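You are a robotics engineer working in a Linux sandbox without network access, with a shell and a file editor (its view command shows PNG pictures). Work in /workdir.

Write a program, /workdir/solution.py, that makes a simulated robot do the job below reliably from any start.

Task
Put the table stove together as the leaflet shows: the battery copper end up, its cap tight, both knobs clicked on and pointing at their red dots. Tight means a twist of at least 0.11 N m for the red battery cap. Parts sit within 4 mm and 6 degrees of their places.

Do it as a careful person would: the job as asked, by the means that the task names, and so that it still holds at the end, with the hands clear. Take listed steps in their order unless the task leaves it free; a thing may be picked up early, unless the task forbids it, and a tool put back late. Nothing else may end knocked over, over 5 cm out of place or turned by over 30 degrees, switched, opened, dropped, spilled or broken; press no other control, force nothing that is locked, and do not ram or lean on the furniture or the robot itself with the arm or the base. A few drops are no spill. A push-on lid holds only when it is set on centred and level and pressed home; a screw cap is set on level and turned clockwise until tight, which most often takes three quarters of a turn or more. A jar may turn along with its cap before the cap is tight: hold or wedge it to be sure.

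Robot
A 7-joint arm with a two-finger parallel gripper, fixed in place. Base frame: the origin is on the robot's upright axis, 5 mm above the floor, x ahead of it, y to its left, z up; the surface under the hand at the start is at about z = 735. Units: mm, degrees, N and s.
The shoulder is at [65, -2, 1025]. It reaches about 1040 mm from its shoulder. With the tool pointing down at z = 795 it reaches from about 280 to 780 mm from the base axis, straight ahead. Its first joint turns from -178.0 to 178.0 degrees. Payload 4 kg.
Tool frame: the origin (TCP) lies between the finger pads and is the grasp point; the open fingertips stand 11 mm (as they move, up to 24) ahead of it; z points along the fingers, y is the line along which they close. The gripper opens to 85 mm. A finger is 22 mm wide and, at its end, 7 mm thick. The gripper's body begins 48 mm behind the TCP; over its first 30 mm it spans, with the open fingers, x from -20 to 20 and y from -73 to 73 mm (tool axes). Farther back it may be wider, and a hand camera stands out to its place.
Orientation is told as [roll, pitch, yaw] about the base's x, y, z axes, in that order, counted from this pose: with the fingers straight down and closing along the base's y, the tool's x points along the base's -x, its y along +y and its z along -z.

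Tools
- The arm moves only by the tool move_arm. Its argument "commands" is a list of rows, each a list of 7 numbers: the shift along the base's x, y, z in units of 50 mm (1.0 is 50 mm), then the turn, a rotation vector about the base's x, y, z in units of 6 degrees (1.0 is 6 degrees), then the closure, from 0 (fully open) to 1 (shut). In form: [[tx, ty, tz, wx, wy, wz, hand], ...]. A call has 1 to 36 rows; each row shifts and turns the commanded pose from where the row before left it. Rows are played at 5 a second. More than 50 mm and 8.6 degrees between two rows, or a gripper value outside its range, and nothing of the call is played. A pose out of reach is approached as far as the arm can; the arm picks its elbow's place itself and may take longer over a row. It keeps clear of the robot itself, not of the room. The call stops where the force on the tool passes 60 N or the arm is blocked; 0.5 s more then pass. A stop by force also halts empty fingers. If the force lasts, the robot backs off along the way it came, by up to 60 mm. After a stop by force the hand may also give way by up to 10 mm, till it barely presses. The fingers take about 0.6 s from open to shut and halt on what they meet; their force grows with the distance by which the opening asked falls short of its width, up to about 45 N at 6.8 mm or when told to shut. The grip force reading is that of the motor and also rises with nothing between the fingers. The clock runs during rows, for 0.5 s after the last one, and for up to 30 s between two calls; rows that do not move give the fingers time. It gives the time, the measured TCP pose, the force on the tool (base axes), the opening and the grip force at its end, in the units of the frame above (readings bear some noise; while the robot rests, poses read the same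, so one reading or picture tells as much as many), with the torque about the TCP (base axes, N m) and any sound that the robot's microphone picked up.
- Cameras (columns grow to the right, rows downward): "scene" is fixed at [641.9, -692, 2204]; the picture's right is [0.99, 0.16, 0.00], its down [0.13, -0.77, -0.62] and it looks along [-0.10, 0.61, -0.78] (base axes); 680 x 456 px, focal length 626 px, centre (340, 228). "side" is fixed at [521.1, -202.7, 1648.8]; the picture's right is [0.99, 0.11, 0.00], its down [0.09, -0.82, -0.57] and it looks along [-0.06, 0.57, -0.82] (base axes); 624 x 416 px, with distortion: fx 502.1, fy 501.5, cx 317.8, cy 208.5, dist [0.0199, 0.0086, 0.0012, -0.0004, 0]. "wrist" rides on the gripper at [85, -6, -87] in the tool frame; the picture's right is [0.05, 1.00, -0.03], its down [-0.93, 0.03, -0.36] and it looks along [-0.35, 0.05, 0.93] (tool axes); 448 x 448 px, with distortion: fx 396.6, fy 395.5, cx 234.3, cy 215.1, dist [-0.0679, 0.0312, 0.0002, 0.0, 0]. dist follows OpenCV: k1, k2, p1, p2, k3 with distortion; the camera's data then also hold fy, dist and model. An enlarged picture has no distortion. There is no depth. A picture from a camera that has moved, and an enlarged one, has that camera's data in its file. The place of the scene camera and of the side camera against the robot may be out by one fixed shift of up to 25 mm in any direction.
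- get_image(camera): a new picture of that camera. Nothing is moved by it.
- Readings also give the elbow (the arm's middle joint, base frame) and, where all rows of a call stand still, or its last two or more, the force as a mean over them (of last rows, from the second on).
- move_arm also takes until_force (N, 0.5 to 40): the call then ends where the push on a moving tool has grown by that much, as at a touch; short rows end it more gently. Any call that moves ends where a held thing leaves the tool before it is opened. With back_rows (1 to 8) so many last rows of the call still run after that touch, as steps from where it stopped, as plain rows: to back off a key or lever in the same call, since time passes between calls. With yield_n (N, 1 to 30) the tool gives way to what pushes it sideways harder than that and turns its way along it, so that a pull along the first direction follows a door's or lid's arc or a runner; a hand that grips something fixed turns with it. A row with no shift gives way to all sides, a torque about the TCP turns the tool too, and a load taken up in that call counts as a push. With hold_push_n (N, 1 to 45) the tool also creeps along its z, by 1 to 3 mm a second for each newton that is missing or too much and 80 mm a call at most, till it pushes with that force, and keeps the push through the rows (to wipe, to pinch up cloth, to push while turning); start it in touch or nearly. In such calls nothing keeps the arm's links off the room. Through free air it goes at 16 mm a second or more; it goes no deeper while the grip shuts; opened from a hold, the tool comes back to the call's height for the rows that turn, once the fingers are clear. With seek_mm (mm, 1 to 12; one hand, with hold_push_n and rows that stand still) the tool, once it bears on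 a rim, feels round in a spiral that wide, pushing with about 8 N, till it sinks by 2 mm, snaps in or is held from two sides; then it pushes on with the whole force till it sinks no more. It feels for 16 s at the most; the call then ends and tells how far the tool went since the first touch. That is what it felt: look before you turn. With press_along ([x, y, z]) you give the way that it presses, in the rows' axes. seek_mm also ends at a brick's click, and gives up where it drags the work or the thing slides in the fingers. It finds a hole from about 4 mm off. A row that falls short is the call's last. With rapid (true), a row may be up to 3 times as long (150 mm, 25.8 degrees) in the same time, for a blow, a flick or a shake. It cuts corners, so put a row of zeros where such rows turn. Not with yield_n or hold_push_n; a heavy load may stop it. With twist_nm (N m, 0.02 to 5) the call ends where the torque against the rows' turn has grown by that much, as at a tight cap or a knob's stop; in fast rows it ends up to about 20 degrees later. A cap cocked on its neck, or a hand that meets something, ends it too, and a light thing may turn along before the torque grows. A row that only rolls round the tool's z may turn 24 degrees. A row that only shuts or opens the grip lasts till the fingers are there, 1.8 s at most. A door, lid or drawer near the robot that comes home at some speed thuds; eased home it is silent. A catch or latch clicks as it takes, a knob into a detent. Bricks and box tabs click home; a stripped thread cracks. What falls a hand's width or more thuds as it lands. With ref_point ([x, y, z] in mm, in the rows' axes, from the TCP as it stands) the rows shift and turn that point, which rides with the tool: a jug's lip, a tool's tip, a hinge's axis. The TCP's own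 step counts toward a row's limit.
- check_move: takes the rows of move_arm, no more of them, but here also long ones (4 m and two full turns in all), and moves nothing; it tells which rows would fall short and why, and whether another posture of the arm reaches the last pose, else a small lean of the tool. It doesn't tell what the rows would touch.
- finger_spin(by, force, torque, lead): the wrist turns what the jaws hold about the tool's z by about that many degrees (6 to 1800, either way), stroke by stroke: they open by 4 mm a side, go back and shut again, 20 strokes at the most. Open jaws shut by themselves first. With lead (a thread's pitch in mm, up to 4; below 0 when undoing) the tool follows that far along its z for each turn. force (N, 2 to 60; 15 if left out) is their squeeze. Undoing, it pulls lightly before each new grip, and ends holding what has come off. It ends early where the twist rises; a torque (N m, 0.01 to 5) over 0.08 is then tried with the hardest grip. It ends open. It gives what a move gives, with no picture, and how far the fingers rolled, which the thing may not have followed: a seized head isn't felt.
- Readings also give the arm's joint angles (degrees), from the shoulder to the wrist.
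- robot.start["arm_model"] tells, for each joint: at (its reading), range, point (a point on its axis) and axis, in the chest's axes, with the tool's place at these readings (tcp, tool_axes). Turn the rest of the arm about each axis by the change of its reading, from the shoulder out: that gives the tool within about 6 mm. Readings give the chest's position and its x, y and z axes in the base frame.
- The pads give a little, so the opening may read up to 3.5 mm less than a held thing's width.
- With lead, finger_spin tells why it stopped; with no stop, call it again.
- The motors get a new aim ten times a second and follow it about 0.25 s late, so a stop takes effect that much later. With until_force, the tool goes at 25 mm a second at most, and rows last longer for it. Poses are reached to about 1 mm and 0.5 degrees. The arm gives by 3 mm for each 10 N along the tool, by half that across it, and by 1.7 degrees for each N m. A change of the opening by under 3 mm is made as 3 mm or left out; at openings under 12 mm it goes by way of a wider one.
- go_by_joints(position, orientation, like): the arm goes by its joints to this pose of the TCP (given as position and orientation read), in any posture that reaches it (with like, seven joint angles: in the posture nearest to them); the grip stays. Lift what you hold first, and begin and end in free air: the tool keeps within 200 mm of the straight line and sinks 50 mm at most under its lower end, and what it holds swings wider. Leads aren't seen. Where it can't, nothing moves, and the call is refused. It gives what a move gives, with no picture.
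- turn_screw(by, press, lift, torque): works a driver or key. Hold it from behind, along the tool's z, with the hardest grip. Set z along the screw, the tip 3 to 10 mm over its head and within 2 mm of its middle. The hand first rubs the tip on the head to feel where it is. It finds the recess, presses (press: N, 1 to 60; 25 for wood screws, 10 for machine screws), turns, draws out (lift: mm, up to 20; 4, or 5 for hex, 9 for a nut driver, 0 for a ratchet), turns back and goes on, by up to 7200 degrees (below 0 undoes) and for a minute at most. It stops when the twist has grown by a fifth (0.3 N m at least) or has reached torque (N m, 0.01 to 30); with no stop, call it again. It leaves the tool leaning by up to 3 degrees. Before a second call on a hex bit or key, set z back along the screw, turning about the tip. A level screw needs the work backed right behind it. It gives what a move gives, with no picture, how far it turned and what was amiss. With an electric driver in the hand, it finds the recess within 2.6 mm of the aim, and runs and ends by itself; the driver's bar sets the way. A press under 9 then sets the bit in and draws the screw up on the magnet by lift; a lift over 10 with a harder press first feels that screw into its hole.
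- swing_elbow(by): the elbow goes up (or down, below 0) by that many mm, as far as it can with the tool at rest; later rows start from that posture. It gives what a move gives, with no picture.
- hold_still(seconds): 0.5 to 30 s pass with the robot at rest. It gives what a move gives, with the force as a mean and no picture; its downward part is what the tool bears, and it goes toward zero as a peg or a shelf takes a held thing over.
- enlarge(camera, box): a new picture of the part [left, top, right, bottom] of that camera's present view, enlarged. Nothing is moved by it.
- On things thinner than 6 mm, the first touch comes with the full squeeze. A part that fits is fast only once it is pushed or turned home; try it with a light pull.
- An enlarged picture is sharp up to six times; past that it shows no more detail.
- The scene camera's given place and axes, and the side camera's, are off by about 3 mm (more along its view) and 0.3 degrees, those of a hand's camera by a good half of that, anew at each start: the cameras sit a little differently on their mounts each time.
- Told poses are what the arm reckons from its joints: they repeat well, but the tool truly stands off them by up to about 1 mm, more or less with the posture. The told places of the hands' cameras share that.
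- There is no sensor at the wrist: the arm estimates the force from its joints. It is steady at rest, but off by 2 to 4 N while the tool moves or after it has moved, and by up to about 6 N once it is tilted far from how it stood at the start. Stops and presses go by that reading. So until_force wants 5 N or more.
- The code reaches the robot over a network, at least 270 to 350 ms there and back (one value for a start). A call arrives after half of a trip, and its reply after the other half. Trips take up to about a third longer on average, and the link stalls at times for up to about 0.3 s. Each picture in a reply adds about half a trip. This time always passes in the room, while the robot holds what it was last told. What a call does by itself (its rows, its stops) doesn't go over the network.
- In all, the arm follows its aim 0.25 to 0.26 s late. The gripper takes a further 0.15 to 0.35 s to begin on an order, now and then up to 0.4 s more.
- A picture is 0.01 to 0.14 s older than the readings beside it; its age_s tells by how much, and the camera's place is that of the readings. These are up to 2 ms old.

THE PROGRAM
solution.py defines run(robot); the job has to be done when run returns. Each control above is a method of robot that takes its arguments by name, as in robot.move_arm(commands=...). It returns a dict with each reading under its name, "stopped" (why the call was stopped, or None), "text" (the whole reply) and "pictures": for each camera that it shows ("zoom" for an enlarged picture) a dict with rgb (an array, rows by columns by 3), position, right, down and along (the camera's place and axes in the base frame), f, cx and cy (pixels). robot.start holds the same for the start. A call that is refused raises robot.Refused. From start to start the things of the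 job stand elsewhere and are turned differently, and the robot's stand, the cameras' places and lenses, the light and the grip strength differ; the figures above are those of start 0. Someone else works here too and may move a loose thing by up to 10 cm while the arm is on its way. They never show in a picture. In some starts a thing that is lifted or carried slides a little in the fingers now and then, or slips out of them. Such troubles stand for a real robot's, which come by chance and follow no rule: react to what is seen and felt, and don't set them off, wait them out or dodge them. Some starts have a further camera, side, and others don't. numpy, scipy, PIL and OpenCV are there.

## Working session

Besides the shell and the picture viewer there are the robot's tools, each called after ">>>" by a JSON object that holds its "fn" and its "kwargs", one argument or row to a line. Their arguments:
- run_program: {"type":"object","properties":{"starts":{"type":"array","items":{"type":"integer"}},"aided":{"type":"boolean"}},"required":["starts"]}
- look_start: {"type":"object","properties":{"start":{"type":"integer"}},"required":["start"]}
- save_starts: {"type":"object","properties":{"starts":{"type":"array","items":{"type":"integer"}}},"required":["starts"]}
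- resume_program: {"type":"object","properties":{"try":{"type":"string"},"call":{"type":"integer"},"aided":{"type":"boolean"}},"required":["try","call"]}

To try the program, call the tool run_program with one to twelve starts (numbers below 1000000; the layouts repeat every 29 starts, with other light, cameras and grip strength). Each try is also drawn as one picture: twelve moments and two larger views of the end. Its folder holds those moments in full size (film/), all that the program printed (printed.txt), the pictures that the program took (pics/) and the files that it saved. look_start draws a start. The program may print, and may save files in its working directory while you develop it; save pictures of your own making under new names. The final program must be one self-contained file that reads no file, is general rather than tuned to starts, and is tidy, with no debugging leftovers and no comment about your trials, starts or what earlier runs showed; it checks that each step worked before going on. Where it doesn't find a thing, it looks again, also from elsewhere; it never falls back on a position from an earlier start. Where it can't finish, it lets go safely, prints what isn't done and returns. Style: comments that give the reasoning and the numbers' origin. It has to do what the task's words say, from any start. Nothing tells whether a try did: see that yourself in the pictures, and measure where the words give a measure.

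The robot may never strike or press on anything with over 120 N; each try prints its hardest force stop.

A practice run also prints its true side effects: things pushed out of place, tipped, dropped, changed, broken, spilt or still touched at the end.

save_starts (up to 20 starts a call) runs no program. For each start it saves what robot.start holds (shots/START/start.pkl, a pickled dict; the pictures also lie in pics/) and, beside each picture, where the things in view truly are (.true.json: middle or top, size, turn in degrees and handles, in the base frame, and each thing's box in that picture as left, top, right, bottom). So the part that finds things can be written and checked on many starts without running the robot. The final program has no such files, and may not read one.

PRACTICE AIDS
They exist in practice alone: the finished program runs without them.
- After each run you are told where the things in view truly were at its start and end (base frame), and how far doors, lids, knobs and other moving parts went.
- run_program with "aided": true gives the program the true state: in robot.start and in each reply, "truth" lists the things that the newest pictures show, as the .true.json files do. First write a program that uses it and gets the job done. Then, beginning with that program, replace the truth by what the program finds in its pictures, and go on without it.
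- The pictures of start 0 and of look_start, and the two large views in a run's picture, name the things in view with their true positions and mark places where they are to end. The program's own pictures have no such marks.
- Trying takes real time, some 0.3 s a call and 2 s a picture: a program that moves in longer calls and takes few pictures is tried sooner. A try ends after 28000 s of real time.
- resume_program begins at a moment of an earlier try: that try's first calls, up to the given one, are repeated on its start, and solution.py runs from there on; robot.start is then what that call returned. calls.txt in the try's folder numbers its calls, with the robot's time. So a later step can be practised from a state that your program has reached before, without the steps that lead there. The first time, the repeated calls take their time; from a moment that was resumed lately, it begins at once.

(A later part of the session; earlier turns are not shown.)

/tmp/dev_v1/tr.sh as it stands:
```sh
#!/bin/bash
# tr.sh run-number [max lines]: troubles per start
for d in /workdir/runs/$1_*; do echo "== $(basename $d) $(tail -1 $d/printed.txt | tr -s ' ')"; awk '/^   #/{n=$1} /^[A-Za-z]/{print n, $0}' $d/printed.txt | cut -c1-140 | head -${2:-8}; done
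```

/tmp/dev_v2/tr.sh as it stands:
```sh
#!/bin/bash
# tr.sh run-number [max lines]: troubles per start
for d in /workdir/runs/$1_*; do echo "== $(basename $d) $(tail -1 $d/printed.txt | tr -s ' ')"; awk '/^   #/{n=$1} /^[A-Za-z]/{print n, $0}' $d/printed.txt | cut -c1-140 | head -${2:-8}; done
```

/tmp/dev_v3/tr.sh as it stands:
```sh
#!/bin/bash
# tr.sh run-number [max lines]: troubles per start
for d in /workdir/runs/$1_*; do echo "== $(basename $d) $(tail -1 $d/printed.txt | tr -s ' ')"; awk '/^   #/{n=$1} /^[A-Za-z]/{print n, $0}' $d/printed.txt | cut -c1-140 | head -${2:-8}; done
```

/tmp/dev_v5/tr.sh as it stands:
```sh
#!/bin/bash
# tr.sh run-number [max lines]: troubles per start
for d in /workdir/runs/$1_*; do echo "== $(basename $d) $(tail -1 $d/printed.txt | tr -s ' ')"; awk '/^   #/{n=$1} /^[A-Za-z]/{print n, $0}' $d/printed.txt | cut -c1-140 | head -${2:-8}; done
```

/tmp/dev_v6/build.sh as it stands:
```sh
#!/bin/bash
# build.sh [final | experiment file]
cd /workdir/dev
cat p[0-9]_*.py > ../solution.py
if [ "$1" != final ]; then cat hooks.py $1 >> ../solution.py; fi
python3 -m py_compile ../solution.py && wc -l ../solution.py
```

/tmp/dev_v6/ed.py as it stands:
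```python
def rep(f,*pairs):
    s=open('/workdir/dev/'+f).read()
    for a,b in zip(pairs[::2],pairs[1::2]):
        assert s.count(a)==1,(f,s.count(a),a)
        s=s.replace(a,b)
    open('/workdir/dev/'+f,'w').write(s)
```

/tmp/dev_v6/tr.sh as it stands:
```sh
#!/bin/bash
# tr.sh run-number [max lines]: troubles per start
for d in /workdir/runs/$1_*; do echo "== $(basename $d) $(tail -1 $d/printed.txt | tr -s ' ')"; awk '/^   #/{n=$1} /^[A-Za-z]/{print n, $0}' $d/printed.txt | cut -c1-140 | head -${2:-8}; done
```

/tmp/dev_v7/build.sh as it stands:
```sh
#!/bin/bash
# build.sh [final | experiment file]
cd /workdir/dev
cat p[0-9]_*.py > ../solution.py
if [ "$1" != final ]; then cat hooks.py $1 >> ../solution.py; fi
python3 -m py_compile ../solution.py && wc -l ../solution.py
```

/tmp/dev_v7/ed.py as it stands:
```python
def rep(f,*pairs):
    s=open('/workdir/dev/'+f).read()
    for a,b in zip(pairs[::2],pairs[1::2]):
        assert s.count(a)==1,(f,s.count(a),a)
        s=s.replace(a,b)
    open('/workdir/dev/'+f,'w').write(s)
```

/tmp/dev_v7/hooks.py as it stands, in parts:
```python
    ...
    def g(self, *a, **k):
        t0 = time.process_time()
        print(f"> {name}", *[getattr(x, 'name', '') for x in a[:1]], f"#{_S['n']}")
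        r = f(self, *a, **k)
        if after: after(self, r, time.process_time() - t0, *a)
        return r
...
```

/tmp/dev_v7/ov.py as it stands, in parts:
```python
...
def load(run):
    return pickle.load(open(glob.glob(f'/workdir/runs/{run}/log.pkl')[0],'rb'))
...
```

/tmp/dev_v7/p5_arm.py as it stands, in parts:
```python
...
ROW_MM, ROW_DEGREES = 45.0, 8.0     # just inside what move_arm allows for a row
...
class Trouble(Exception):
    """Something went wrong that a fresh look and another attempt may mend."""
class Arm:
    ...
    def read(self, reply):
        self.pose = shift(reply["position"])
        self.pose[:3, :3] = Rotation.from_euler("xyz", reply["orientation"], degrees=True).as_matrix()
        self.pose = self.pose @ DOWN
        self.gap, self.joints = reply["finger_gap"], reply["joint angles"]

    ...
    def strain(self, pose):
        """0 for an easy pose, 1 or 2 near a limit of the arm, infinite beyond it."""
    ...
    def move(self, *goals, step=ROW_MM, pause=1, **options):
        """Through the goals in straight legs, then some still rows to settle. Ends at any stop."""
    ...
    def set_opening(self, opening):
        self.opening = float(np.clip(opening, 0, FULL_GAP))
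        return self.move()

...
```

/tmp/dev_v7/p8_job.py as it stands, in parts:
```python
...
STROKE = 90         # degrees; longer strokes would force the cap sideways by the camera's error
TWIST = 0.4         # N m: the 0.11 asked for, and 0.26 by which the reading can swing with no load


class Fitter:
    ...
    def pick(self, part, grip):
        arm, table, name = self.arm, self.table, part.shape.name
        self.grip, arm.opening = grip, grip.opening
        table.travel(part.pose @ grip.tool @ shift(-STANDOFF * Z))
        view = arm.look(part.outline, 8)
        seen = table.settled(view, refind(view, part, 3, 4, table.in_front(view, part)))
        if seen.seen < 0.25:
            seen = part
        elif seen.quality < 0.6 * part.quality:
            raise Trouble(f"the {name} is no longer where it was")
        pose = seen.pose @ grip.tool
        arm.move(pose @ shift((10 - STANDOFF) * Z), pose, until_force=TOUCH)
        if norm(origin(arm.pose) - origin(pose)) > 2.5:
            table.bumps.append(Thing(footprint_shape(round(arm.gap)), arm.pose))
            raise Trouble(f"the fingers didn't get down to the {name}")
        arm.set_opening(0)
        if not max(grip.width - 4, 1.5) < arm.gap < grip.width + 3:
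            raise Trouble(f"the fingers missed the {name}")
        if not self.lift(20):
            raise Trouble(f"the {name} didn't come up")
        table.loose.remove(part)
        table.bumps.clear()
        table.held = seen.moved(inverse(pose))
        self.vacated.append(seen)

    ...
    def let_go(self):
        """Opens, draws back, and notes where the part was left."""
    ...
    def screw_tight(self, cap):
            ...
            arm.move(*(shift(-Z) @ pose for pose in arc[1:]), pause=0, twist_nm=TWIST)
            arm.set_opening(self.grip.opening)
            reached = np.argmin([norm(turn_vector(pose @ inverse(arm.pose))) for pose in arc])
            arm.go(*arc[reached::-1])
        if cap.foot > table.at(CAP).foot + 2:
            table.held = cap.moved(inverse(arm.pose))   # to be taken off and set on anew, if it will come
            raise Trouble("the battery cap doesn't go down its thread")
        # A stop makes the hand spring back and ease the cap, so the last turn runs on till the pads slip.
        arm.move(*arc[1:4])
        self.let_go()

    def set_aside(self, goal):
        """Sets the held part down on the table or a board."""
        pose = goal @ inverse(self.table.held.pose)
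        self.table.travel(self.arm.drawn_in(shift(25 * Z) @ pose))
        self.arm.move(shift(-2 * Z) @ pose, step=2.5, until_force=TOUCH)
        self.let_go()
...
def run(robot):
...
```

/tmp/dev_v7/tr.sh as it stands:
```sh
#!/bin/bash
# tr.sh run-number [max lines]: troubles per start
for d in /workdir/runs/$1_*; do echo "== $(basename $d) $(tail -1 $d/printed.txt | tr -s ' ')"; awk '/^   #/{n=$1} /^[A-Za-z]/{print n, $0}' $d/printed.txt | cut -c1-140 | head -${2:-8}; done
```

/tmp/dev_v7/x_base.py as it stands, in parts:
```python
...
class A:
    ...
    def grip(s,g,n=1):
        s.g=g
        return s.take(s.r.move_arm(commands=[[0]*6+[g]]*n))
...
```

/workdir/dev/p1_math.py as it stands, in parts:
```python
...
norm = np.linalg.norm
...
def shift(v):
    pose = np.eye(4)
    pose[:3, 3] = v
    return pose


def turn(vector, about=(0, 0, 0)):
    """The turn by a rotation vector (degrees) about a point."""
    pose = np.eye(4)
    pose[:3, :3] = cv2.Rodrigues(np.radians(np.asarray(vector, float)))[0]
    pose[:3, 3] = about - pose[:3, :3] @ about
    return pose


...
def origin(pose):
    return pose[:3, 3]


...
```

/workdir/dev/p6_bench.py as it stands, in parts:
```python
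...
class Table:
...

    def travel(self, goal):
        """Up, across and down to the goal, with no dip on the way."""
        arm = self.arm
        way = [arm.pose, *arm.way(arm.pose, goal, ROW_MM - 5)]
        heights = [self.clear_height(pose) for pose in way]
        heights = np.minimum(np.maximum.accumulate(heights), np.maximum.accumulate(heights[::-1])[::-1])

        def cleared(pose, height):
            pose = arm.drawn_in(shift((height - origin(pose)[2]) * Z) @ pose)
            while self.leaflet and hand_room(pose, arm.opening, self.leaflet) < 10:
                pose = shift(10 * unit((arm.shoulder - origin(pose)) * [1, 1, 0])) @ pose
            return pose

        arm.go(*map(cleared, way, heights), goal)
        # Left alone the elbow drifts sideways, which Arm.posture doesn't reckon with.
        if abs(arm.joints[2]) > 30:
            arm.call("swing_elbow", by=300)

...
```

```bash
cd /workdir/dev && export OMP_NUM_THREADS=1; cat > dr3.py <<'EOF'
# where dropped things came to rest
import glob,re,pickle,numpy as np,os
NAME={'iron pot stand':'pot stand','stove knob':'knob','red battery cap':'battery cap'}
N=0;K=0
for d in sorted(glob.glob('/workdir/runs/0[1-9][0-9]_*/printed.txt')):
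    L=open(d).read().split('\n'); run=d.split('/')[-2]
    if run[:3]<'016' or run[:3]=='019' or not os.path.exists(d.replace('printed.txt','log.pkl')): continue
    N+=1
    if not any('held thing left' in l for l in L): continue
    K+=1
    G=pickle.load(open(d.replace('printed.txt','log.pkl'),'rb')); name='?'
    C={c[0]:c for c in G.get('calls',[])}
    for l in L:
        m=re.match(r'  v\d+ pick (.*) q\d',l)
        if m: name=m[1]
        m=re.match(r'   #(\d+) ([\d.]+) move_a n(\d+).* p\[([^\]]*)\].* g([\d.-]+)/([\d.-]+)',l)
        if not m: continue
        p=np.array(eval(m[4]))
        if 'held thing left' in l:
            u=(p-p0)[:2]; n=np.linalg.norm(u); u=u/max(n,1e-6); c=None
            for v in G['views']:
                if v['call']>int(m[1]):
                    T=[x for x in v['truth'] if NAME.get(x['name'],x['name'])==name]
                    if T: c=min(T,key=lambda x:np.linalg.norm((x['centre']-p)[:2])); break
            s='%s %s went %.0f rose %.0f z %.0f:'%(run,name,n,p[2]-p0[2],p[2])
            if c: e=(c['centre']-p)[:2]; print(s,'along %.0f aside %.0f z %.0f tilt %s'%(e@u,u[0]*e[1]-u[1]*e[0],c['centre'][2],c['tilt']))
            else: print(s,'lost')
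        p0=p
print(N,K)
EOF
python3 dr3.py
```

```text
016_start5 drip bowl went 315 rose 86 z 886: along -106 aside 43 z 809 tilt 0
016_start9 pot stand went 50 rose 100 z 940: along -18 aside -14 z 788 tilt 0
018_start8 drip bowl went 308 rose 70 z 870: along -126 aside -63 z 755 tilt 11
018_start8 small burner head went 1 rose 9 z 803: along -1 aside -2 z 758 tilt 0
018_start8 battery went 171 rose 115 z 936: along -91 aside 15 z 756 tilt 90
020_start21 large burner head went 77 rose 68 z 867: along -60 aside 1 z 764 tilt 0
020_start21 large burner lid went 73 rose 81 z 883: along -79 aside 11 z 762 tilt 0
020_start24 knob went 108 rose 104 z 916: along -19 aside 18 z 768 tilt 90
021_start22 large burner head went 56 rose 62 z 862: along -56 aside 2 z 764 tilt 0
021_start28 battery went 202 rose 103 z 936: along -113 aside 32 z 758 tilt 90
022_start100 small flame ring went 0 rose 20 z 804: along -2 aside 0 z 765 tilt 0
022_start106 small burner head went 51 rose 84 z 884: along -38 aside 1 z 762 tilt 19
022_start106 small burner lid went 166 rose 88 z 894: along -67 aside -21 z 758 tilt 166
022_start106 small burner lid went 174 rose 74 z 867: along -38 aside -40 z 764 tilt 0
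023_start113 battery went 156 rose 98 z 920: along -62 aside -12 z 746 tilt 90
023_start113 battery went 269 rose 110 z 896: along 12 aside 19 z 737 tilt 90
028_start111 drip bowl went 208 rose 68 z 871: along -121 aside 13 z 767 tilt 11
028_start207 drip bowl went 209 rose 66 z 859: along -172 aside -84 z 750 tilt 0
028_start207 knob went 69 rose 97 z 899: along -43 aside -37 z 759 tilt 83
028_start209 knob went 41 rose 104 z 912: along -51 aside -10 z 762 tilt 0
028_start247 pot stand went 18 rose 105 z 929: along -26 aside 44 z 772 tilt 0
028_start247 battery cap went 127 rose 105 z 898: along -570 aside 460 z 9 tilt 90
030_start204 small burner lid went 2 rose 9 z 866: along -5 aside 22 z 837 tilt 180
030_start204 small burner lid went 213 rose 56 z 858: along -83 aside 68 z 749 tilt 0
030_start213 large burner head went 22 rose 13 z 803: along 37 aside -17 z 752 tilt 180
030_start213 small burner head went 0 rose 5 z 793: along -16 aside -16 z 749 tilt 25
030_start213 small burner head went 2 rose 50 z 851: along -18 aside -82 z 752 tilt 0
031_start203 small burner head went 23 rose 64 z 850: along -24 aside 8 z 749 tilt 16
031_start203 small burner lid went 8 rose 59 z 855: along -192 aside 36 z 742 tilt 180
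033_start306 pot stand went 1 rose 34 z 875: along 39 aside -27 z 788 tilt 0
033_start307 drip bowl went 109 rose 56 z 847: along -135 aside -18 z 749 tilt 0
033_start307 large burner head went 74 rose 52 z 836: along -75 aside 0 z 751 tilt 0
033_start307 battery cap went 185 rose 1 z 792: along -69 aside 623 z 12 tilt 53
80 19
```

```bash
cd /workdir/dev && python3 - <<'EOF'
from ed import rep
rep('p6_bench.py',
"""    def travel(self, goal):
        \"\"\"Up, across and down to the goal, with no dip on the way.\"\"\"
        arm = self.arm
        way = [arm.pose, *arm.way(arm.pose, goal, ROW_MM - 5)]
""",
"""    def route(self, goal):
        \"\"\"Poses on the way to the goal. A part isn't carried along the table's edge, but in line with the stove.\"\"\"
        arm, inward = self.arm, turn(self.bearing * Z)[:3, 0]
        depth = min((origin(self.stove) - origin(arm.pose)) @ inward,
                    norm((origin(goal) - origin(arm.pose))[:2]) / 3) if self.held else 0
        corner = shift(depth * inward) @ arm.pose
        stations = [arm.pose, corner, goal] if depth > 30 and arm.strain(corner) < np.inf else [arm.pose, goal]
        return [arm.pose, *(pose for leg in itertools.pairwise(stations) for pose in arm.way(*leg, ROW_MM - 5))]

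    def travel(self, goal):
        \"\"\"Up, across and down to the goal, with no dip on the way.\"\"\"
        arm, way = self.arm, self.route(goal)
""")
rep('p8_job.py',
"""            raise Trouble(f"the {name} didn't come up")
""",
"""            raise Trouble(f"the {name} is stuck" if arm.gap > 1.5 else f"the {name} has slipped out of the fingers")
""",
"""        arm.move(*arc[1:4])
        self.let_go()
""",
"""        arm.move(*arc[1:4])
        # At rest the reading is steady, so what it loses as the fingers open is the twist that the cap bore.
        twist = arm.move()["torque"][2] - arm.set_opening(self.grip.opening)["torque"][2]
        self.let_go()
        if twist < TIGHT:
            raise Trouble("the battery cap isn't tight")
        print(f"The battery cap is tight at {twist:.2f} N m.")
""",
"""TWIST = 0.4         # N m: the 0.11 asked for, and 0.26 by which the reading can swing with no load
""",
"""TIGHT = 0.11        # N m, as the task asks
TWIST = 0.4         # ends a stroke; in motion the reading can swing by 0.26 N m with no load
""")
EOF
./build.sh; awk 'length>120' p*.py
```

```text
1795 ../solution.py
```

>>> {"fn": "run_program", "kwargs": {
  "starts": [307,247,304,207],
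  "aided": true
}}

```text
start 307: the program ran to its end; ended at 826 s after 429 calls; force stops 0; side effects: none; picture: runs/034_start307/film.png
truly, at the start (base frame, mm): table stove middle [372.0, 346.0, 771.0], turned -136.0 degrees; drip bowl middle [47.0, 574.0, 749.0], turned 102.0 degrees; large burner head middle [282.0, 586.0, 751.0], turned 26.0 degrees; large flame ring middle [226.0, 523.0, 748.0], turned -36.0 degrees; large burner lid middle [376.0, 658.0, 749.0], turned -114.0 degrees; iron pot stand middle [303.0, 751.0, 769.0], turned 155.0 degrees; drip bowl middle [617.0, 57.0, 749.0], turned -27.0 degrees; small burner head middle [565.0, 262.0, 751.0], turned 103.0 degrees; small flame ring middle [545.0, 123.0, 748.0], turned -112.0 degrees; small burner lid middle [630.0, 255.0, 749.0], turned -143.0 degrees; iron pot stand middle [729.0, 207.0, 769.0], turned -159.0 degrees; battery middle [546.0, 28.0, 765.0], turned 23.0 degrees; stove knob middle [130.0, 381.0, 743.0], turned -166.0 degrees; stove knob middle [460.0, 65.0, 754.0], turned -32.0 degrees; red battery cap middle [564.0, -24.0, 752.0], turned -160.0 degrees; grey draining board middle [617.0, 140.0, 737.0], turned -41.0 degrees
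truly, at the end (base frame, mm): table stove middle [372.0, 346.0, 771.0], turned -136.0 degrees; drip bowl middle [340.0, 274.0, 796.0], turned 59.0 degrees; large burner head middle [445.0, 377.0, 808.0], turned 14.0 degrees; large flame ring middle [444.0, 377.0, 817.0], turned -53.0 degrees; large burner lid middle [444.0, 378.0, 824.0], turned -130.0 degrees; iron pot stand middle [342.0, 274.0, 817.0], turned 134.0 degrees; drip bowl middle [444.0, 377.0, 796.0], turned 15.0 degrees; small burner head middle [340.0, 275.0, 808.0], turned 119.0 degrees; small flame ring middle [340.0, 275.0, 817.0], turned -67.0 degrees; small burner lid middle [340.0, 275.0, 824.0], turned -128.0 degrees; iron pot stand middle [444.0, 376.0, 817.0], turned -136.0 degrees; battery middle [237.0, 317.0, 785.0], turned 74.0 degrees; stove knob middle [285.0, 373.0, 802.0], turned -136.0 degrees; stove knob middle [347.0, 434.0, 802.0], turned -136.0 degrees; red battery cap middle [237.0, 316.0, 802.0], turned 42.0 degrees; grey draining board middle [617.0, 140.0, 737.0], turned -41.0 degrees
                                                                                                                                                                                                                                                                                                                                                                                                                                                                                                                                                                                                                                                                                                                                                                                                                                                                                                                                                                                                                                                                                                                                                                                                                                                                                                                                                    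                                                                                                                                                                                                                                                                                                                                                                                                                                                                                                                                                                                                                                                                                                                                                                                                                                                                                                                                                                                                                                                                                                                                                                                                        
 END calls 429 t 826.1 cpu 251 mem 451

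start 247: the program ran to its end; ended at 859 s after 449 calls; force stops 0; side effects: none; picture: runs/034_start247/film.png
truly, at the start (base frame, mm): table stove middle [236.0, 450.0, 775.0], turned -121.0 degrees; drip bowl middle [-152.0, 517.0, 750.0], turned 75.0 degrees; large burner head middle [162.0, 668.0, 752.0], turned 155.0 degrees; large flame ring middle [66.0, 577.0, 749.0], turned 8.0 degrees; large burner lid middle [-4.0, 548.0, 750.0], turned 38.0 degrees; iron pot stand middle [26.0, 730.0, 772.0], turned -10.0 degrees; drip bowl middle [634.0, 200.0, 749.0], turned 101.0 degrees; small burner head middle [537.0, 498.0, 743.0], turned -8.0 degrees; small flame ring middle [491.0, 305.0, 749.0], turned -38.0 degrees; small burner lid middle [430.0, 365.0, 750.0], turned -172.0 degrees; iron pot stand middle [632.0, 390.0, 772.0], turned -128.0 degrees; battery middle [474.0, 187.0, 768.0], turned -12.0 degrees; stove knob middle [10.0, 391.0, 751.0], turned 120.0 degrees; stove knob middle [363.0, 269.0, 755.0], turned 151.0 degrees; red battery cap middle [498.0, 122.0, 754.0], turned -94.0 degrees; grey draining board middle [518.0, 279.0, 738.0], turned -31.0 degrees
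truly, at the end (base frame, mm): table stove middle [236.0, 450.0, 775.0], turned -121.0 degrees; drip bowl middle [223.0, 369.0, 802.0], turned 13.0 degrees; large burner head middle [300.0, 501.0, 814.0], turned 123.0 degrees; large flame ring middle [301.0, 501.0, 824.0], turned -23.0 degrees; large burner lid middle [301.0, 502.0, 831.0], turned 7.0 degrees; iron pot stand middle [223.0, 371.0, 823.0], turned -31.0 degrees; drip bowl middle [301.0, 502.0, 802.0], turned 127.0 degrees; small burner head middle [222.0, 369.0, 814.0], turned 21.0 degrees; small flame ring middle [222.0, 369.0, 824.0], turned -10.0 degrees; small burner lid middle [222.0, 368.0, 831.0], turned -138.0 degrees; iron pot stand middle [301.0, 502.0, 823.0], turned -121.0 degrees; battery middle [106.0, 385.0, 789.0], turned 44.0 degrees; stove knob middle [187.0, 533.0, 808.0], turned -122.0 degrees; stove knob middle [139.0, 454.0, 808.0], turned -121.0 degrees; red battery cap middle [106.0, 384.0, 807.0], turned 82.0 degrees; green draining board middle [1.0, 597.0, 738.0], turned -30.0 degrees
                                                                                                                                                                                                                                                                                                                                                                                                                                                                                                                                                                                                                                                                                                                                                                                                                                                                                                                                                                                                                                                                                                                                                                                                                                                                                                                                                       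                                                                                                                                                                                                                                                                                                                                                                                                                                                                                                                                                                                                                                                                                                                                                                                                                                                                                                                                                                                                                                                                                                                                                                                                      
 END calls 449 t 858.7 cpu 83 mem 471

start 304: the program ran to its end; ended at 737 s after 399 calls; force stops 0; side effects: none; picture: runs/034_start304/film.png
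truly, at the start (base frame, mm): table stove middle [446.0, 359.0, 780.0], turned -44.0 degrees; drip bowl middle [76.0, 545.0, 756.0], turned -81.0 degrees; large burner head middle [427.0, 629.0, 758.0], turned -130.0 degrees; large flame ring middle [330.0, 544.0, 755.0], turned -175.0 degrees; large burner lid middle [247.0, 519.0, 756.0], turned 66.0 degrees; iron pot stand middle [284.0, 790.0, 774.0], turned -167.0 degrees; drip bowl middle [696.0, 72.0, 756.0], turned 171.0 degrees; small burner head middle [700.0, 381.0, 753.0], turned 145.0 degrees; small flame ring middle [630.0, 250.0, 755.0], turned -160.0 degrees; small burner lid middle [587.0, 146.0, 756.0], turned -151.0 degrees; iron pot stand middle [808.0, 189.0, 778.0], turned -89.0 degrees; battery middle [645.0, 137.0, 774.0], turned -152.0 degrees; stove knob middle [143.0, 417.0, 762.0], turned 99.0 degrees; stove knob middle [655.0, -10.0, 762.0], turned -108.0 degrees; red battery cap middle [529.0, 61.0, 760.0], turned 137.0 degrees; grey draining board middle [684.0, 138.0, 744.0], turned -45.0 degrees
truly, at the end (base frame, mm): table stove middle [446.0, 359.0, 780.0], turned -44.0 degrees; drip bowl middle [412.0, 433.0, 807.0], turned -94.0 degrees; large burner head middle [412.0, 433.0, 819.0], turned -145.0 degrees; large flame ring middle [412.0, 433.0, 829.0], turned 171.0 degrees; large burner lid middle [412.0, 434.0, 836.0], turned 54.0 degrees; iron pot stand middle [413.0, 433.0, 828.0], turned 137.0 degrees; drip bowl middle [522.0, 327.0, 807.0], turned -175.0 degrees; small burner head middle [522.0, 327.0, 819.0], turned 131.0 degrees; small flame ring middle [523.0, 328.0, 829.0], turned -144.0 degrees; small burner lid middle [523.0, 328.0, 836.0], turned -132.0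 degrees; iron pot stand middle [522.0, 327.0, 828.0], turned -44.0 degrees; battery middle [482.0, 219.0, 795.0], turned -138.0 degrees; stove knob middle [355.0, 330.0, 813.0], turned -44.0 degrees; stove knob middle [421.0, 266.0, 813.0], turned -44.0 degrees; red battery cap middle [482.0, 219.0, 813.0], turned -138.0 degrees; table stove leaflet middle [712.0, 597.0, 863.0], turned -47.0 degrees
                                                                                                                                                                                                                                                                                                                                                                                                                                                                                                                                                                                                                                                                                                                                                                                                                                                                                                                                                                                                                                                                                                                                                                                                                                                                                                                                                                                                                                                                                                                                                                                                                                                                                                                                                                                                                                                                                                                                                                                                                                                                            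                                                                                                                                                                                                                                                                                                                                                                                                                                                                                 
 END calls 399 t 736.6 cpu 76 mem 434

start 207: the program ran to its end; ended at 742 s after 414 calls; force stops 0; side effects: none; picture: runs/034_start207/film.png
truly, at the start (base frame, mm): table stove middle [398.0, 263.0, 773.0], turned -59.0 degrees; drip bowl middle [185.0, 608.0, 750.0], turned -39.0 degrees; large burner head middle [490.0, 533.0, 743.0], turned 4.0 degrees; large flame ring middle [353.0, 492.0, 749.0], turned 130.0 degrees; large burner lid middle [268.0, 451.0, 750.0], turned 35.0 degrees; iron pot stand middle [381.0, 645.0, 771.0], turned -141.0 degrees; drip bowl middle [670.0, -85.0, 750.0], turned -139.0 degrees; small burner head middle [696.0, 246.0, 743.0], turned 98.0 degrees; small flame ring middle [628.0, 67.0, 749.0], turned 127.0 degrees; small burner lid middle [550.0, 68.0, 750.0], turned -177.0 degrees; iron pot stand middle [782.0, 100.0, 769.0], turned 42.0 degrees; battery middle [594.0, 0.0, 767.0], turned 122.0 degrees; stove knob middle [177.0, 405.0, 755.0], turned 83.0 degrees; stove knob middle [594.0, -87.0, 755.0], turned 136.0 degrees; red battery cap middle [482.0, 15.0, 754.0], turned 134.0 degrees; grey draining board middle [634.0, 9.0, 739.0], turned -61.0 degrees
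truly, at the end (base frame, mm): table stove middle [398.0, 263.0, 773.0], turned -59.0 degrees; drip bowl middle [386.0, 339.0, 799.0], turned -98.0 degrees; large burner head middle [385.0, 341.0, 810.0], turned 3.0 degrees; large flame ring middle [386.0, 340.0, 820.0], turned 131.0 degrees; large burner lid middle [386.0, 341.0, 827.0], turned 5.0 degrees; iron pot stand middle [386.0, 339.0, 819.0], turned -149.0 degrees; drip bowl middle [459.0, 214.0, 799.0], turned -79.0 degrees; small burner head middle [459.0, 214.0, 810.0], turned 98.0 degrees; small flame ring middle [459.0, 215.0, 820.0], turned 157.0 degrees; small burner lid middle [459.0, 215.0, 827.0], turned -147.0 degrees; iron pot stand middle [460.0, 215.0, 819.0], turned 31.0 degrees; battery middle [395.0, 124.0, 787.0], turned 152.0 degrees; stove knob middle [306.0, 259.0, 805.0], turned -59.0 degrees; stove knob middle [351.0, 184.0, 805.0], turned -59.0 degrees; red battery cap middle [395.0, 125.0, 804.0], turned 70.0 degrees; grey draining board middle [634.0, 9.0, 739.0], turned -61.0 degrees
                                                                                                                                                                                                                                                                                                                                                                                                                                                                                                                                                                                                                                                                                                                                                                                                                                                                                                                                                                                                                                                                                                                                                                                                                                                                                                                                                            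                                                                                                                                                                                                                                                                                                                                                                                                                                                                                                                                                                                                                                                                                                                                                                                                                                                                                                                                                                                                                                                                                                                                                                                                 
 END calls 414 t 742.0 cpu 69 mem 429
```

```bash
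cd /workdir/dev && ./tr.sh 034 12; for d in ../runs/034_*; do grep -B5 -E "cap is(n't)? tight" $d/printed.txt | grep -o -E "^   #[0-9]* [0-9.]*|T\[[^]]*\] g[0-9.]*" | paste - - ; echo; done
```

```text
== 034_start207  END calls 414 t 742.0 cpu 69 mem 429
#409 The battery cap is tight at 0.25 N m.
#412 The stove is put together.
== 034_start247  END calls 449 t 858.7 cpu 83 mem 471
#69 drip bowl: the arm stopped in row 4: the held thing left the tool; the commanded pose is now the measured one
#417 battery cap: the battery cap isn't tight
#444 The battery cap is tight at 0.38 N m.
#447 The stove is put together.
== 034_start304  END calls 399 t 736.6 cpu 76 mem 434
#394 The battery cap is tight at 0.21 N m.
#397 The stove is put together.
== 034_start307  END calls 429 t 826.1 cpu 251 mem 451
#213 pot stand: the arm stopped in row 1: the held thing left the tool; the commanded pose is now the measured one
#424 The battery cap is tight at 0.38 N m.
#427 The stove is put together.
   #405 728.4	T[0.03, 0.17, 0.2] g28.1
   #406 729.4	T[0.07, -0.12, 0.31] g28.1
   #407 731.9	T[-0.28, -0.09, 0.06] g41.3
   #408 733.3	T[-0.27, -0.1, 0.05] g45.1
   #409 734.6	T[-0.23, -0.2, -0.1] g45.1

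   #413 799.1	T[0.01, -0.14, 0.54] g30.0
   #414 800.2	T[0.11, -0.4, 0.17] g30.0
   #415 802.6	T[0.12, -0.13, 0.1] g42.8
   #416 804.1	T[0.1, -0.13, 0.1] g46.8
   #417 805.4	T[0.09, -0.16, -0.09] g46.8
   #440 843.1	T[0.06, -0.23, 0.56] g30.4
   #441 845.0	T[-0.11, -0.1, 0.43] g30.4
   #442 847.6	T[0.26, -0.2, 0.05] g42.4
   #443 849.2	T[0.25, -0.22, 0.06] g46.4
   #444 850.7	T[0.53, -0.18, -0.02] g46.4

   #390 723.5	T[0.59, 0.58, 0.51] g29.6
   #391 724.6	T[0.37, 0.45, 0.35] g29.6
   #392 726.2	T[0.19, 0.29, 0.14] g42.8
   #393 727.5	T[0.22, 0.31, 0.14] g46.8
   #394 728.7	T[0.1, 0.48, -0.01] g46.8

   #420 813.5	T[-0.27, -0.05, 0.41] g28.3
   #421 814.5	T[-0.22, 0.02, 0.38] g28.3
   #422 815.9	T[-0.34, 0.08, 0.0] g40.3
   #423 817.4	T[-0.33, 0.1, 0.01] g44.5
   #424 818.6	T[-0.45, 0.14, -0.07] g44.5
```

```bash
cd /workdir/dev && python3 - <<'EOF'
from ed import rep
rep('p8_job.py',
"""        arm.move(*arc[1:4])
        # At rest the reading is steady, so what it loses as the fingers open is the twist that the cap bore.
        twist = arm.move()["torque"][2] - arm.set_opening(self.grip.opening)["torque"][2]
""",
"""        loaded = [arm.move(*arc[1:4])["torque"][2], arm.move()["torque"][2]]
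        # The reading has an offset, so the twist that the cap bore is what it loses as the fingers open.
        twist = np.mean(loaded) - arm.set_opening(self.grip.opening)["torque"][2]
""")
EOF
./build.sh final; awk 'length>120' ../solution.py; rm -rf /tmp/dev_v7; cp -r /workdir/dev /tmp/dev_v7; md5sum ../solution.py
```

```text
1715 ../solution.py
61553db76f61eac93d276f2b0caec4a4  ../solution.py
```

>>> {"fn": "run_program", "kwargs": {
  "starts": [308,309,310,311,312,313,314,315]
}}

```text
start 308: the program ran to its end; ended at 757 s after 420 calls; force stops 0; side effects: none; picture: runs/035_start308/film.png
truly, at the start (base frame, mm): table stove middle [361.0, 459.0, 780.0], turned -30.0 degrees; drip bowl middle [-50.0, 511.0, 756.0], turned -179.0 degrees; large burner head middle [176.0, 542.0, 758.0], turned -44.0 degrees; large flame ring middle [172.0, 626.0, 755.0], turned -65.0 degrees; large burner lid middle [236.0, 697.0, 756.0], turned 84.0 degrees; iron pot stand middle [120.0, 736.0, 777.0], turned 80.0 degrees; drip bowl middle [683.0, 238.0, 756.0], turned 96.0 degrees; small burner head middle [658.0, 497.0, 749.0], turned 12.0 degrees; small flame ring middle [603.0, 268.0, 755.0], turned 127.0 degrees; small burner lid middle [544.0, 165.0, 756.0], turned -88.0 degrees; iron pot stand middle [769.0, 394.0, 777.0], turned 40.0 degrees; battery middle [654.0, 114.0, 773.0], turned 163.0 degrees; stove knob middle [91.0, 462.0, 761.0], turned -135.0 degrees; stove knob middle [517.0, 222.0, 761.0], turned -95.0 degrees; red battery cap middle [669.0, 99.0, 760.0], turned 87.0 degrees; green draining board middle [91.0, 616.0, 745.0], turned -25.0 degrees
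truly, at the end (base frame, mm): table stove middle [360.0, 459.0, 780.0], turned -30.0 degrees; drip bowl middle [310.0, 521.0, 806.0], turned 152.0 degrees; large burner head middle [311.0, 522.0, 818.0], turned -43.0 degrees; large flame ring middle [311.0, 522.0, 828.0], turned -95.0 degrees; large burner lid middle [311.0, 522.0, 835.0], turned 58.0 degrees; iron pot stand middle [310.0, 521.0, 827.0], turned 60.0 degrees; drip bowl middle [440.0, 447.0, 806.0], turned 124.0 degrees; small burner head middle [440.0, 447.0, 818.0], turned 13.0 degrees; small flame ring middle [440.0, 446.0, 828.0], turned 156.0 degrees; small burner lid middle [440.0, 446.0, 835.0], turned -58.0 degrees; iron pot stand middle [438.0, 447.0, 827.0], turned 60.0 degrees; battery middle [427.0, 335.0, 795.0], turned -169.0 degrees; stove knob middle [281.0, 410.0, 812.0], turned -30.0 degrees; stove knob middle [358.0, 365.0, 812.0], turned -30.0 degrees; red battery cap middle [427.0, 335.0, 812.0], turned -78.0 degrees; table stove leaflet middle [599.0, 716.0, 863.0], turned -34.0 degrees
The battery cap is tight at 0.28 N m.
The stove is put together.

start 309: the program ran to its end; ended at 1107 s after 597 calls; force stops 0; side effects: none; picture: runs/035_start309/film.png
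truly, at the start (base frame, mm): table stove middle [329.0, 408.0, 788.0], turned -43.0 degrees; drip bowl middle [-85.0, 620.0, 764.0], turned 174.0 degrees; large burner head middle [318.0, 708.0, 756.0], turned 50.0 degrees; large flame ring middle [159.0, 595.0, 763.0], turned -154.0 degrees; large burner lid middle [97.0, 571.0, 764.0], turned -121.0 degrees; iron pot stand middle [146.0, 758.0, 785.0], turned -1.0 degrees; drip bowl middle [574.0, 149.0, 764.0], turned 112.0 degrees; small burner head middle [673.0, 369.0, 761.0], turned 139.0 degrees; small flame ring middle [516.0, 214.0, 763.0], turned -86.0 degrees; small burner lid middle [382.0, 149.0, 764.0], turned 35.0 degrees; iron pot stand middle [736.0, 267.0, 785.0], turned 151.0 degrees; battery middle [449.0, 107.0, 781.0], turned -134.0 degrees; stove knob middle [86.0, 466.0, 769.0], turned 152.0 degrees; stove knob middle [622.0, 77.0, 769.0], turned -157.0 degrees; red battery cap middle [447.0, 165.0, 768.0], turned -113.0 degrees; green draining board middle [68.0, 630.0, 752.0], turned -41.0 degrees
truly, at the end (base frame, mm): table stove middle [329.0, 408.0, 788.0], turned -43.0 degrees; drip bowl middle [405.0, 377.0, 815.0], turned 101.0 degrees; large burner head middle [294.0, 482.0, 826.0], turned 41.0 degrees; large flame ring middle [294.0, 481.0, 836.0], turned -167.0 degrees; large burner lid middle [293.0, 481.0, 843.0], turned -134.0 degrees; iron pot stand middle [293.0, 482.0, 835.0], turned -43.0 degrees; drip bowl middle [293.0, 482.0, 815.0], turned 127.0 degrees; small burner head middle [405.0, 378.0, 826.0], turned 123.0 degrees; small flame ring middle [406.0, 379.0, 836.0], turned 113.0 degrees; small burner lid middle [406.0, 379.0, 843.0], turned 53.0 degrees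; iron pot stand middle [405.0, 378.0, 835.0], turned 137.0 degrees; battery middle [368.0, 270.0, 802.0], turned -89.0 degrees; stove knob middle [239.0, 377.0, 821.0], turned -43.0 degrees; stove knob middle [306.0, 316.0, 821.0], turned -43.0 degrees; red battery cap middle [367.0, 270.0, 820.0], turned 88.0 degrees; table stove leaflet middle [610.0, 609.0, 873.0], turned -44.0 degrees
drip bowl: the drip bowl wasn't found
small flame ring: the arm stopped in row 5: the held thing left the tool; the commanded pose is now the measured one
small flame ring: the arm stopped in row 7: the held thing left the tool; the commanded pose is now the measured one
knob: the arm stopped in row 12: the held thing left the tool; the commanded pose is now the measured one
The battery cap is tight at 0.35 N m.
The stove is put together.

start 310: the program ran to its end; ended at 1505 s after 878 calls; force stops 0; side effects: none; picture: runs/035_start310/film.png
truly, at the start (base frame, mm): table stove middle [351.0, 463.0, 783.0], turned -38.0 degrees; drip bowl middle [-35.0, 671.0, 759.0], turned 162.0 degrees; large burner head middle [261.0, 817.0, 752.0], turned -50.0 degrees; large flame ring middle [110.0, 577.0, 758.0], turned 98.0 degrees; large burner lid middle [224.0, 624.0, 759.0], turned 98.0 degrees; iron pot stand middle [117.0, 762.0, 780.0], turned -126.0 degrees; drip bowl middle [679.0, 216.0, 759.0], turned 145.0 degrees; small burner head middle [606.0, 493.0, 761.0], turned -169.0 degrees; small flame ring middle [558.0, 282.0, 758.0], turned -14.0 degrees; small burner lid middle [598.0, 377.0, 759.0], turned 141.0 degrees; iron pot stand middle [813.0, 429.0, 777.0], turned -114.0 degrees; battery middle [604.0, 228.0, 776.0], turned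 179.0 degrees; stove knob middle [98.0, 476.0, 764.0], turned -94.0 degrees; stove knob middle [479.0, 217.0, 764.0], turned 151.0 degrees; red battery cap middle [633.0, 133.0, 763.0], turned 70.0 degrees
truly, at the end (base frame, mm): table stove middle [351.0, 463.0, 783.0], turned -38.0 degrees; drip bowl middle [311.0, 530.0, 809.0], turned 93.0 degrees; large burner head middle [310.0, 531.0, 820.0], turned -85.0 degrees; large flame ring middle [310.0, 530.0, 830.0], turned 91.0 degrees; large burner lid middle [310.0, 531.0, 837.0], turned 89.0 degrees; iron pot stand middle [312.0, 531.0, 829.0], turned -128.0 degrees; drip bowl middle [427.0, 440.0, 809.0], turned -164.0 degrees; small burner head middle [428.0, 439.0, 820.0], turned -146.0 degrees; small flame ring middle [428.0, 440.0, 830.0], turned 8.0 degrees; small burner lid middle [428.0, 440.0, 837.0], turned 165.0 degrees; iron pot stand middle [428.0, 440.0, 829.0], turned -128.0 degrees; battery middle [400.0, 332.0, 797.0], turned -161.0 degrees; stove knob middle [266.0, 426.0, 815.0], turned -38.0 degrees; stove knob middle [336.0, 371.0, 815.0], turned -38.0 degrees; red battery cap middle [399.0, 331.0, 814.0], turned 13.0 degrees; grey draining board middle [634.0, 298.0, 748.0], turned -31.0 degrees
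drip bowl: the arm stopped in row 1: the arm was blocked (arm near the robot's body); the commanded pose is now the measured one
drip bowl: the arm stopped in row 1: the arm was blocked (arm near the robot's body); the commanded pose is now the measured one
large burner head: the large burner head wasn't found
large burner head: the large burner head wasn't found
large burner head: the large burner head wasn't found
large burner head: the large burner head wasn't found
large burner head: the large burner head wasn't found
pot stand: the pot stand is no longer where it was
The battery cap is tight at 0.42 N m.
The stove is put together.

start 311: the program ran to its end; ended at 793 s after 425 calls; force stops 0; side effects: none; picture: runs/035_start311/film.png
truly, at the start (base frame, mm): table stove middle [474.0, 343.0, 786.0], turned -55.0 degrees; drip bowl middle [185.0, 591.0, 762.0], turned 124.0 degrees; large burner head middle [386.0, 594.0, 764.0], turned -50.0 degrees; large flame ring middle [466.0, 617.0, 761.0], turned -63.0 degrees; large burner lid middle [311.0, 495.0, 762.0], turned 38.0 degrees; iron pot stand middle [356.0, 736.0, 783.0], turned 6.0 degrees; drip bowl middle [632.0, -93.0, 758.0], turned 151.0 degrees; small burner head middle [709.0, 301.0, 755.0], turned 39.0 degrees; small flame ring middle [681.0, 109.0, 761.0], turned 22.0 degrees; small burner lid middle [565.0, 153.0, 762.0], turned 68.0 degrees; iron pot stand middle [828.0, 190.0, 780.0], turned 171.0 degrees; battery middle [606.0, 45.0, 779.0], turned 69.0 degrees; stove knob middle [244.0, 424.0, 767.0], turned 92.0 degrees; stove knob middle [513.0, 106.0, 767.0], turned -27.0 degrees; red battery cap middle [551.0, 10.0, 765.0], turned -179.0 degrees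; green draining board middle [301.0, 613.0, 750.0], turned -50.0 degrees
truly, at the end (base frame, mm): table stove middle [474.0, 343.0, 786.0], turned -55.0 degrees; drip bowl middle [454.0, 422.0, 813.0], turned 98.0 degrees; large burner head middle [453.0, 422.0, 825.0], turned -75.0 degrees; large flame ring middle [454.0, 422.0, 835.0], turned -88.0 degrees; large burner lid middle [453.0, 422.0, 842.0], turned 13.0 degrees; iron pot stand middle [454.0, 422.0, 834.0], turned -55.0 degrees; drip bowl middle [542.0, 299.0, 813.0], turned -174.0 degrees; small burner head middle [542.0, 298.0, 825.0], turned 44.0 degrees; small flame ring middle [542.0, 299.0, 835.0], turned 57.0 degrees; small burner lid middle [543.0, 299.0, 842.0], turned 72.0 degrees; iron pot stand middle [542.0, 298.0, 834.0], turned -145.0 degrees; battery middle [483.0, 200.0, 801.0], turned 78.0 degrees; stove knob middle [379.0, 332.0, 819.0], turned -55.0 degrees; stove knob middle [432.0, 257.0, 819.0], turned -55.0 degrees; red battery cap middle [483.0, 199.0, 819.0], turned 14.0 degrees; table stove leaflet middle [742.0, 538.0, 874.0], turned -51.0 degrees
The battery cap is tight at 0.14 N m.
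The stove is put together.

start 312: the program ran to its end; ended at 843 s after 445 calls; force stops 0; side effects: none; picture: runs/035_start312/film.png
truly, at the start (base frame, mm): table stove middle [413.0, 511.0, 784.0], turned -127.0 degrees; drip bowl middle [36.0, 560.0, 762.0], turned -75.0 degrees; large burner head middle [180.0, 551.0, 764.0], turned -152.0 degrees; large flame ring middle [260.0, 603.0, 760.0], turned -150.0 degrees; large burner lid middle [188.0, 688.0, 761.0], turned -7.0 degrees; iron pot stand middle [274.0, 830.0, 777.0], turned 36.0 degrees; drip bowl middle [692.0, 147.0, 762.0], turned 25.0 degrees; small burner head middle [714.0, 350.0, 764.0], turned -163.0 degrees; small flame ring middle [529.0, 204.0, 760.0], turned -138.0 degrees; small burner lid middle [576.0, 287.0, 761.0], turned -97.0 degrees; iron pot stand middle [812.0, 347.0, 782.0], turned -86.0 degrees; battery middle [597.0, 250.0, 778.0], turned -117.0 degrees; stove knob middle [135.0, 492.0, 767.0], turned 175.0 degrees; stove knob middle [454.0, 208.0, 763.0], turned 45.0 degrees; red battery cap middle [609.0, 137.0, 765.0], turned -50.0 degrees; green draining board middle [164.0, 646.0, 750.0], turned -39.0 degrees
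truly, at the end (base frame, mm): table stove middle [413.0, 511.0, 784.0], turned -127.0 degrees; drip bowl middle [479.0, 551.0, 809.0], turned -106.0 degrees; large burner head middle [479.0, 553.0, 820.0], turned 172.0 degrees; large flame ring middle [479.0, 552.0, 830.0], turned -157.0 degrees; large burner lid middle [480.0, 552.0, 837.0], turned -28.0 degrees; iron pot stand middle [478.0, 550.0, 829.0], turned 53.0 degrees; drip bowl middle [392.0, 437.0, 809.0], turned 81.0 degrees; small burner head middle [392.0, 437.0, 820.0], turned -138.0 degrees; small flame ring middle [392.0, 437.0, 830.0], turned -115.0 degrees; small burner lid middle [392.0, 437.0, 837.0], turned -74.0 degrees; iron pot stand middle [392.0, 437.0, 829.0], turned -37.0 degrees; battery middle [287.0, 461.0, 798.0], turned -60.0 degrees; stove knob middle [375.0, 593.0, 815.0], turned -127.0 degrees; stove knob middle [323.0, 524.0, 815.0], turned -127.0 degrees; red battery cap middle [286.0, 462.0, 814.0], turned 51.0 degrees; green draining board middle [164.0, 646.0, 750.0], turned -39.0 degrees
drip bowl: the arm stopped in row 7: the held thing left the tool; the commanded pose is now the measured one
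drip bowl: the arm stopped in row 4: the held thing left the tool; the commanded pose is now the measured one
large burner lid: the arm stopped in row 8: the held thing left the tool; the commanded pose is now the measured one
The battery cap is tight at 0.35 N m.
The stove is put together.

start 313: the program ran to its end; ended at 800 s after 425 calls; force stops 0; side effects: none; picture: runs/035_start313/film.png
truly, at the start (base frame, mm): table stove middle [303.0, 497.0, 776.0], turned 60.0 degrees; drip bowl middle [-87.0, 558.0, 752.0], turned -168.0 degrees; large burner head middle [160.0, 757.0, 749.0], turned -169.0 degrees; large flame ring middle [100.0, 629.0, 750.0], turned 55.0 degrees; large burner lid middle [11.0, 516.0, 752.0], turned 96.0 degrees; iron pot stand middle [42.0, 819.0, 771.0], turned -129.0 degrees; drip bowl middle [577.0, 212.0, 752.0], turned -81.0 degrees; small burner head middle [439.0, 340.0, 754.0], turned -75.0 degrees; small flame ring middle [515.0, 443.0, 750.0], turned 130.0 degrees; small burner lid middle [476.0, 252.0, 752.0], turned 128.0 degrees; iron pot stand middle [693.0, 333.0, 773.0], turned -17.0 degrees; battery middle [449.0, 185.0, 769.0], turned -99.0 degrees; stove knob middle [-12.0, 464.0, 757.0], turned -92.0 degrees; stove knob middle [410.0, 209.0, 757.0], turned 155.0 degrees; red battery cap middle [502.0, 147.0, 755.0], turned -90.0 degrees; green draining board middle [1.0, 637.0, 739.0], turned -30.0 degrees
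truly, at the end (base frame, mm): table stove middle [303.0, 497.0, 776.0], turned 60.0 degrees; drip bowl middle [239.0, 446.0, 803.0], turned 133.0 degrees; large burner head middle [239.0, 445.0, 815.0], turned -139.0 degrees; large flame ring middle [239.0, 445.0, 825.0], turned 25.0 degrees; large burner lid middle [239.0, 445.0, 833.0], turned 67.0 degrees; iron pot stand middle [238.0, 446.0, 824.0], turned -120.0 degrees; drip bowl middle [316.0, 580.0, 803.0], turned -51.0 degrees; small burner head middle [316.0, 579.0, 815.0], turned -45.0 degrees; small flame ring middle [316.0, 579.0, 825.0], turned 160.0 degrees; small burner lid middle [316.0, 579.0, 833.0], turned 157.0 degrees; iron pot stand middle [316.0, 580.0, 824.0], turned 60.0 degrees; battery middle [431.0, 566.0, 791.0], turned -74.0 degrees; stove knob middle [400.0, 495.0, 809.0], turned 60.0 degrees; stove knob middle [353.0, 414.0, 809.0], turned 60.0 degrees; red battery cap middle [432.0, 566.0, 809.0], turned 26.0 degrees; table stove leaflet middle [543.0, 752.0, 863.0], turned -39.0 degrees
The battery cap is tight at 0.32 N m.
The stove is put together.

start 314: the program ran to its end; ended at 736 s after 409 calls; force stops 0; side effects: none; picture: runs/035_start314/film.png
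truly, at the start (base frame, mm): table stove middle [435.0, 313.0, 783.0], turned -49.0 degrees; drip bowl middle [70.0, 421.0, 759.0], turned 135.0 degrees; large burner head middle [180.0, 504.0, 760.0], turned 59.0 degrees; large flame ring middle [240.0, 415.0, 757.0], turned 137.0 degrees; large burner lid middle [346.0, 575.0, 758.0], turned -82.0 degrees; iron pot stand middle [252.0, 651.0, 780.0], turned 34.0 degrees; drip bowl middle [699.0, -8.0, 759.0], turned 166.0 degrees; small burner head middle [589.0, 43.0, 760.0], turned 27.0 degrees; small flame ring middle [635.0, 157.0, 757.0], turned -43.0 degrees; small burner lid middle [709.0, 208.0, 758.0], turned -93.0 degrees; iron pot stand middle [830.0, 170.0, 780.0], turned -94.0 degrees; battery middle [597.0, 1.0, 776.0], turned 91.0 degrees; stove knob middle [160.0, 349.0, 764.0], turned 108.0 degrees; stove knob middle [649.0, -86.0, 764.0], turned -116.0 degrees; red battery cap middle [529.0, 26.0, 762.0], turned -162.0 degrees; green draining board middle [183.0, 516.0, 746.0], turned -40.0 degrees
truly, at the end (base frame, mm): table stove middle [435.0, 313.0, 783.0], turned -49.0 degrees; drip bowl middle [408.0, 391.0, 810.0], turned 85.0 degrees; large burner head middle [408.0, 391.0, 822.0], turned 40.0 degrees; large flame ring middle [408.0, 391.0, 833.0], turned 118.0 degrees; large burner lid middle [408.0, 391.0, 840.0], turned -102.0 degrees; iron pot stand middle [408.0, 392.0, 832.0], turned 41.0 degrees; drip bowl middle [509.0, 273.0, 810.0], turned -154.0 degrees; small burner head middle [509.0, 274.0, 822.0], turned 69.0 degrees; small flame ring middle [509.0, 273.0, 833.0], turned -32.0 degrees; small burner lid middle [509.0, 273.0, 840.0], turned -82.0 degrees; iron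 pot stand middle [509.0, 274.0, 832.0], turned -49.0 degrees; battery middle [458.0, 169.0, 798.0], turned 102.0 degrees; stove knob middle [340.0, 292.0, 817.0], turned -50.0 degrees; stove knob middle [401.0, 222.0, 817.0], turned -49.0 degrees; red battery cap middle [457.0, 168.0, 816.0], turned 112.0 degrees; table stove leaflet middle [659.0, 570.0, 873.0], turned -30.0 degrees
The battery cap is tight at 0.41 N m.
The stove is put together.

start 315: the program ran to its end; ended at 762 s after 411 calls; force stops 0; side effects: none; picture: runs/035_start315/film.png
truly, at the start (base frame, mm): table stove middle [465.0, 291.0, 789.0], turned 34.0 degrees; drip bowl middle [216.0, 695.0, 766.0], turned -74.0 degrees; large burner head middle [512.0, 606.0, 758.0], turned -52.0 degrees; large flame ring middle [315.0, 521.0, 765.0], turned -158.0 degrees; large burner lid middle [439.0, 474.0, 756.0], turned -17.0 degrees; iron pot stand middle [398.0, 709.0, 786.0], turned -44.0 degrees; drip bowl middle [657.0, -9.0, 766.0], turned 131.0 degrees; small burner head middle [737.0, 303.0, 758.0], turned -91.0 degrees; small flame ring middle [547.0, 100.0, 765.0], turned -44.0 degrees; small burner lid middle [584.0, -113.0, 758.0], turned 11.0 degrees; iron pot stand middle [787.0, 165.0, 786.0], turned -78.0 degrees; battery middle [527.0, -7.0, 773.0], turned -111.0 degrees; stove knob middle [574.0, -42.0, 771.0], turned 127.0 degrees; stove knob middle [496.0, 42.0, 762.0], turned 31.0 degrees; red battery cap middle [204.0, 477.0, 769.0], turned -45.0 degrees; grey draining board middle [671.0, 80.0, 754.0], turned -68.0 degrees
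truly, at the end (base frame, mm): table stove middle [465.0, 291.0, 789.0], turned 34.0 degrees; drip bowl middle [511.0, 356.0, 815.0], turned -131.0 degrees; large burner head middle [389.0, 274.0, 827.0], turned -79.0 degrees; large flame ring middle [389.0, 274.0, 837.0], turned 176.0 degrees; large burner lid middle [389.0, 274.0, 843.0], turned -42.0 degrees; iron pot stand middle [511.0, 357.0, 836.0], turned -56.0 degrees; drip bowl middle [389.0, 273.0, 815.0], turned -165.0 degrees; small burner head middle [510.0, 356.0, 827.0], turned -87.0 degrees; small flame ring middle [511.0, 357.0, 837.0], turned -10.0 degrees; small burner lid middle [511.0, 357.0, 843.0], turned 75.0 degrees; iron pot stand middle [390.0, 274.0, 836.0], turned -56.0 degrees; battery middle [605.0, 296.0, 803.0], turned -84.0 degrees; stove knob middle [547.0, 248.0, 821.0], turned 34.0 degrees; stove knob middle [474.0, 199.0, 821.0], turned 34.0 degrees; red battery cap middle [605.0, 296.0, 821.0], turned -7.0 degrees; table stove leaflet middle [757.0, 594.0, 876.0], turned -58.0 degrees
large burner lid: the arm stopped in row 4: the held thing left the tool; the commanded pose is now the measured one
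The battery cap is tight at 0.31 N m.
The stove is put together.
```

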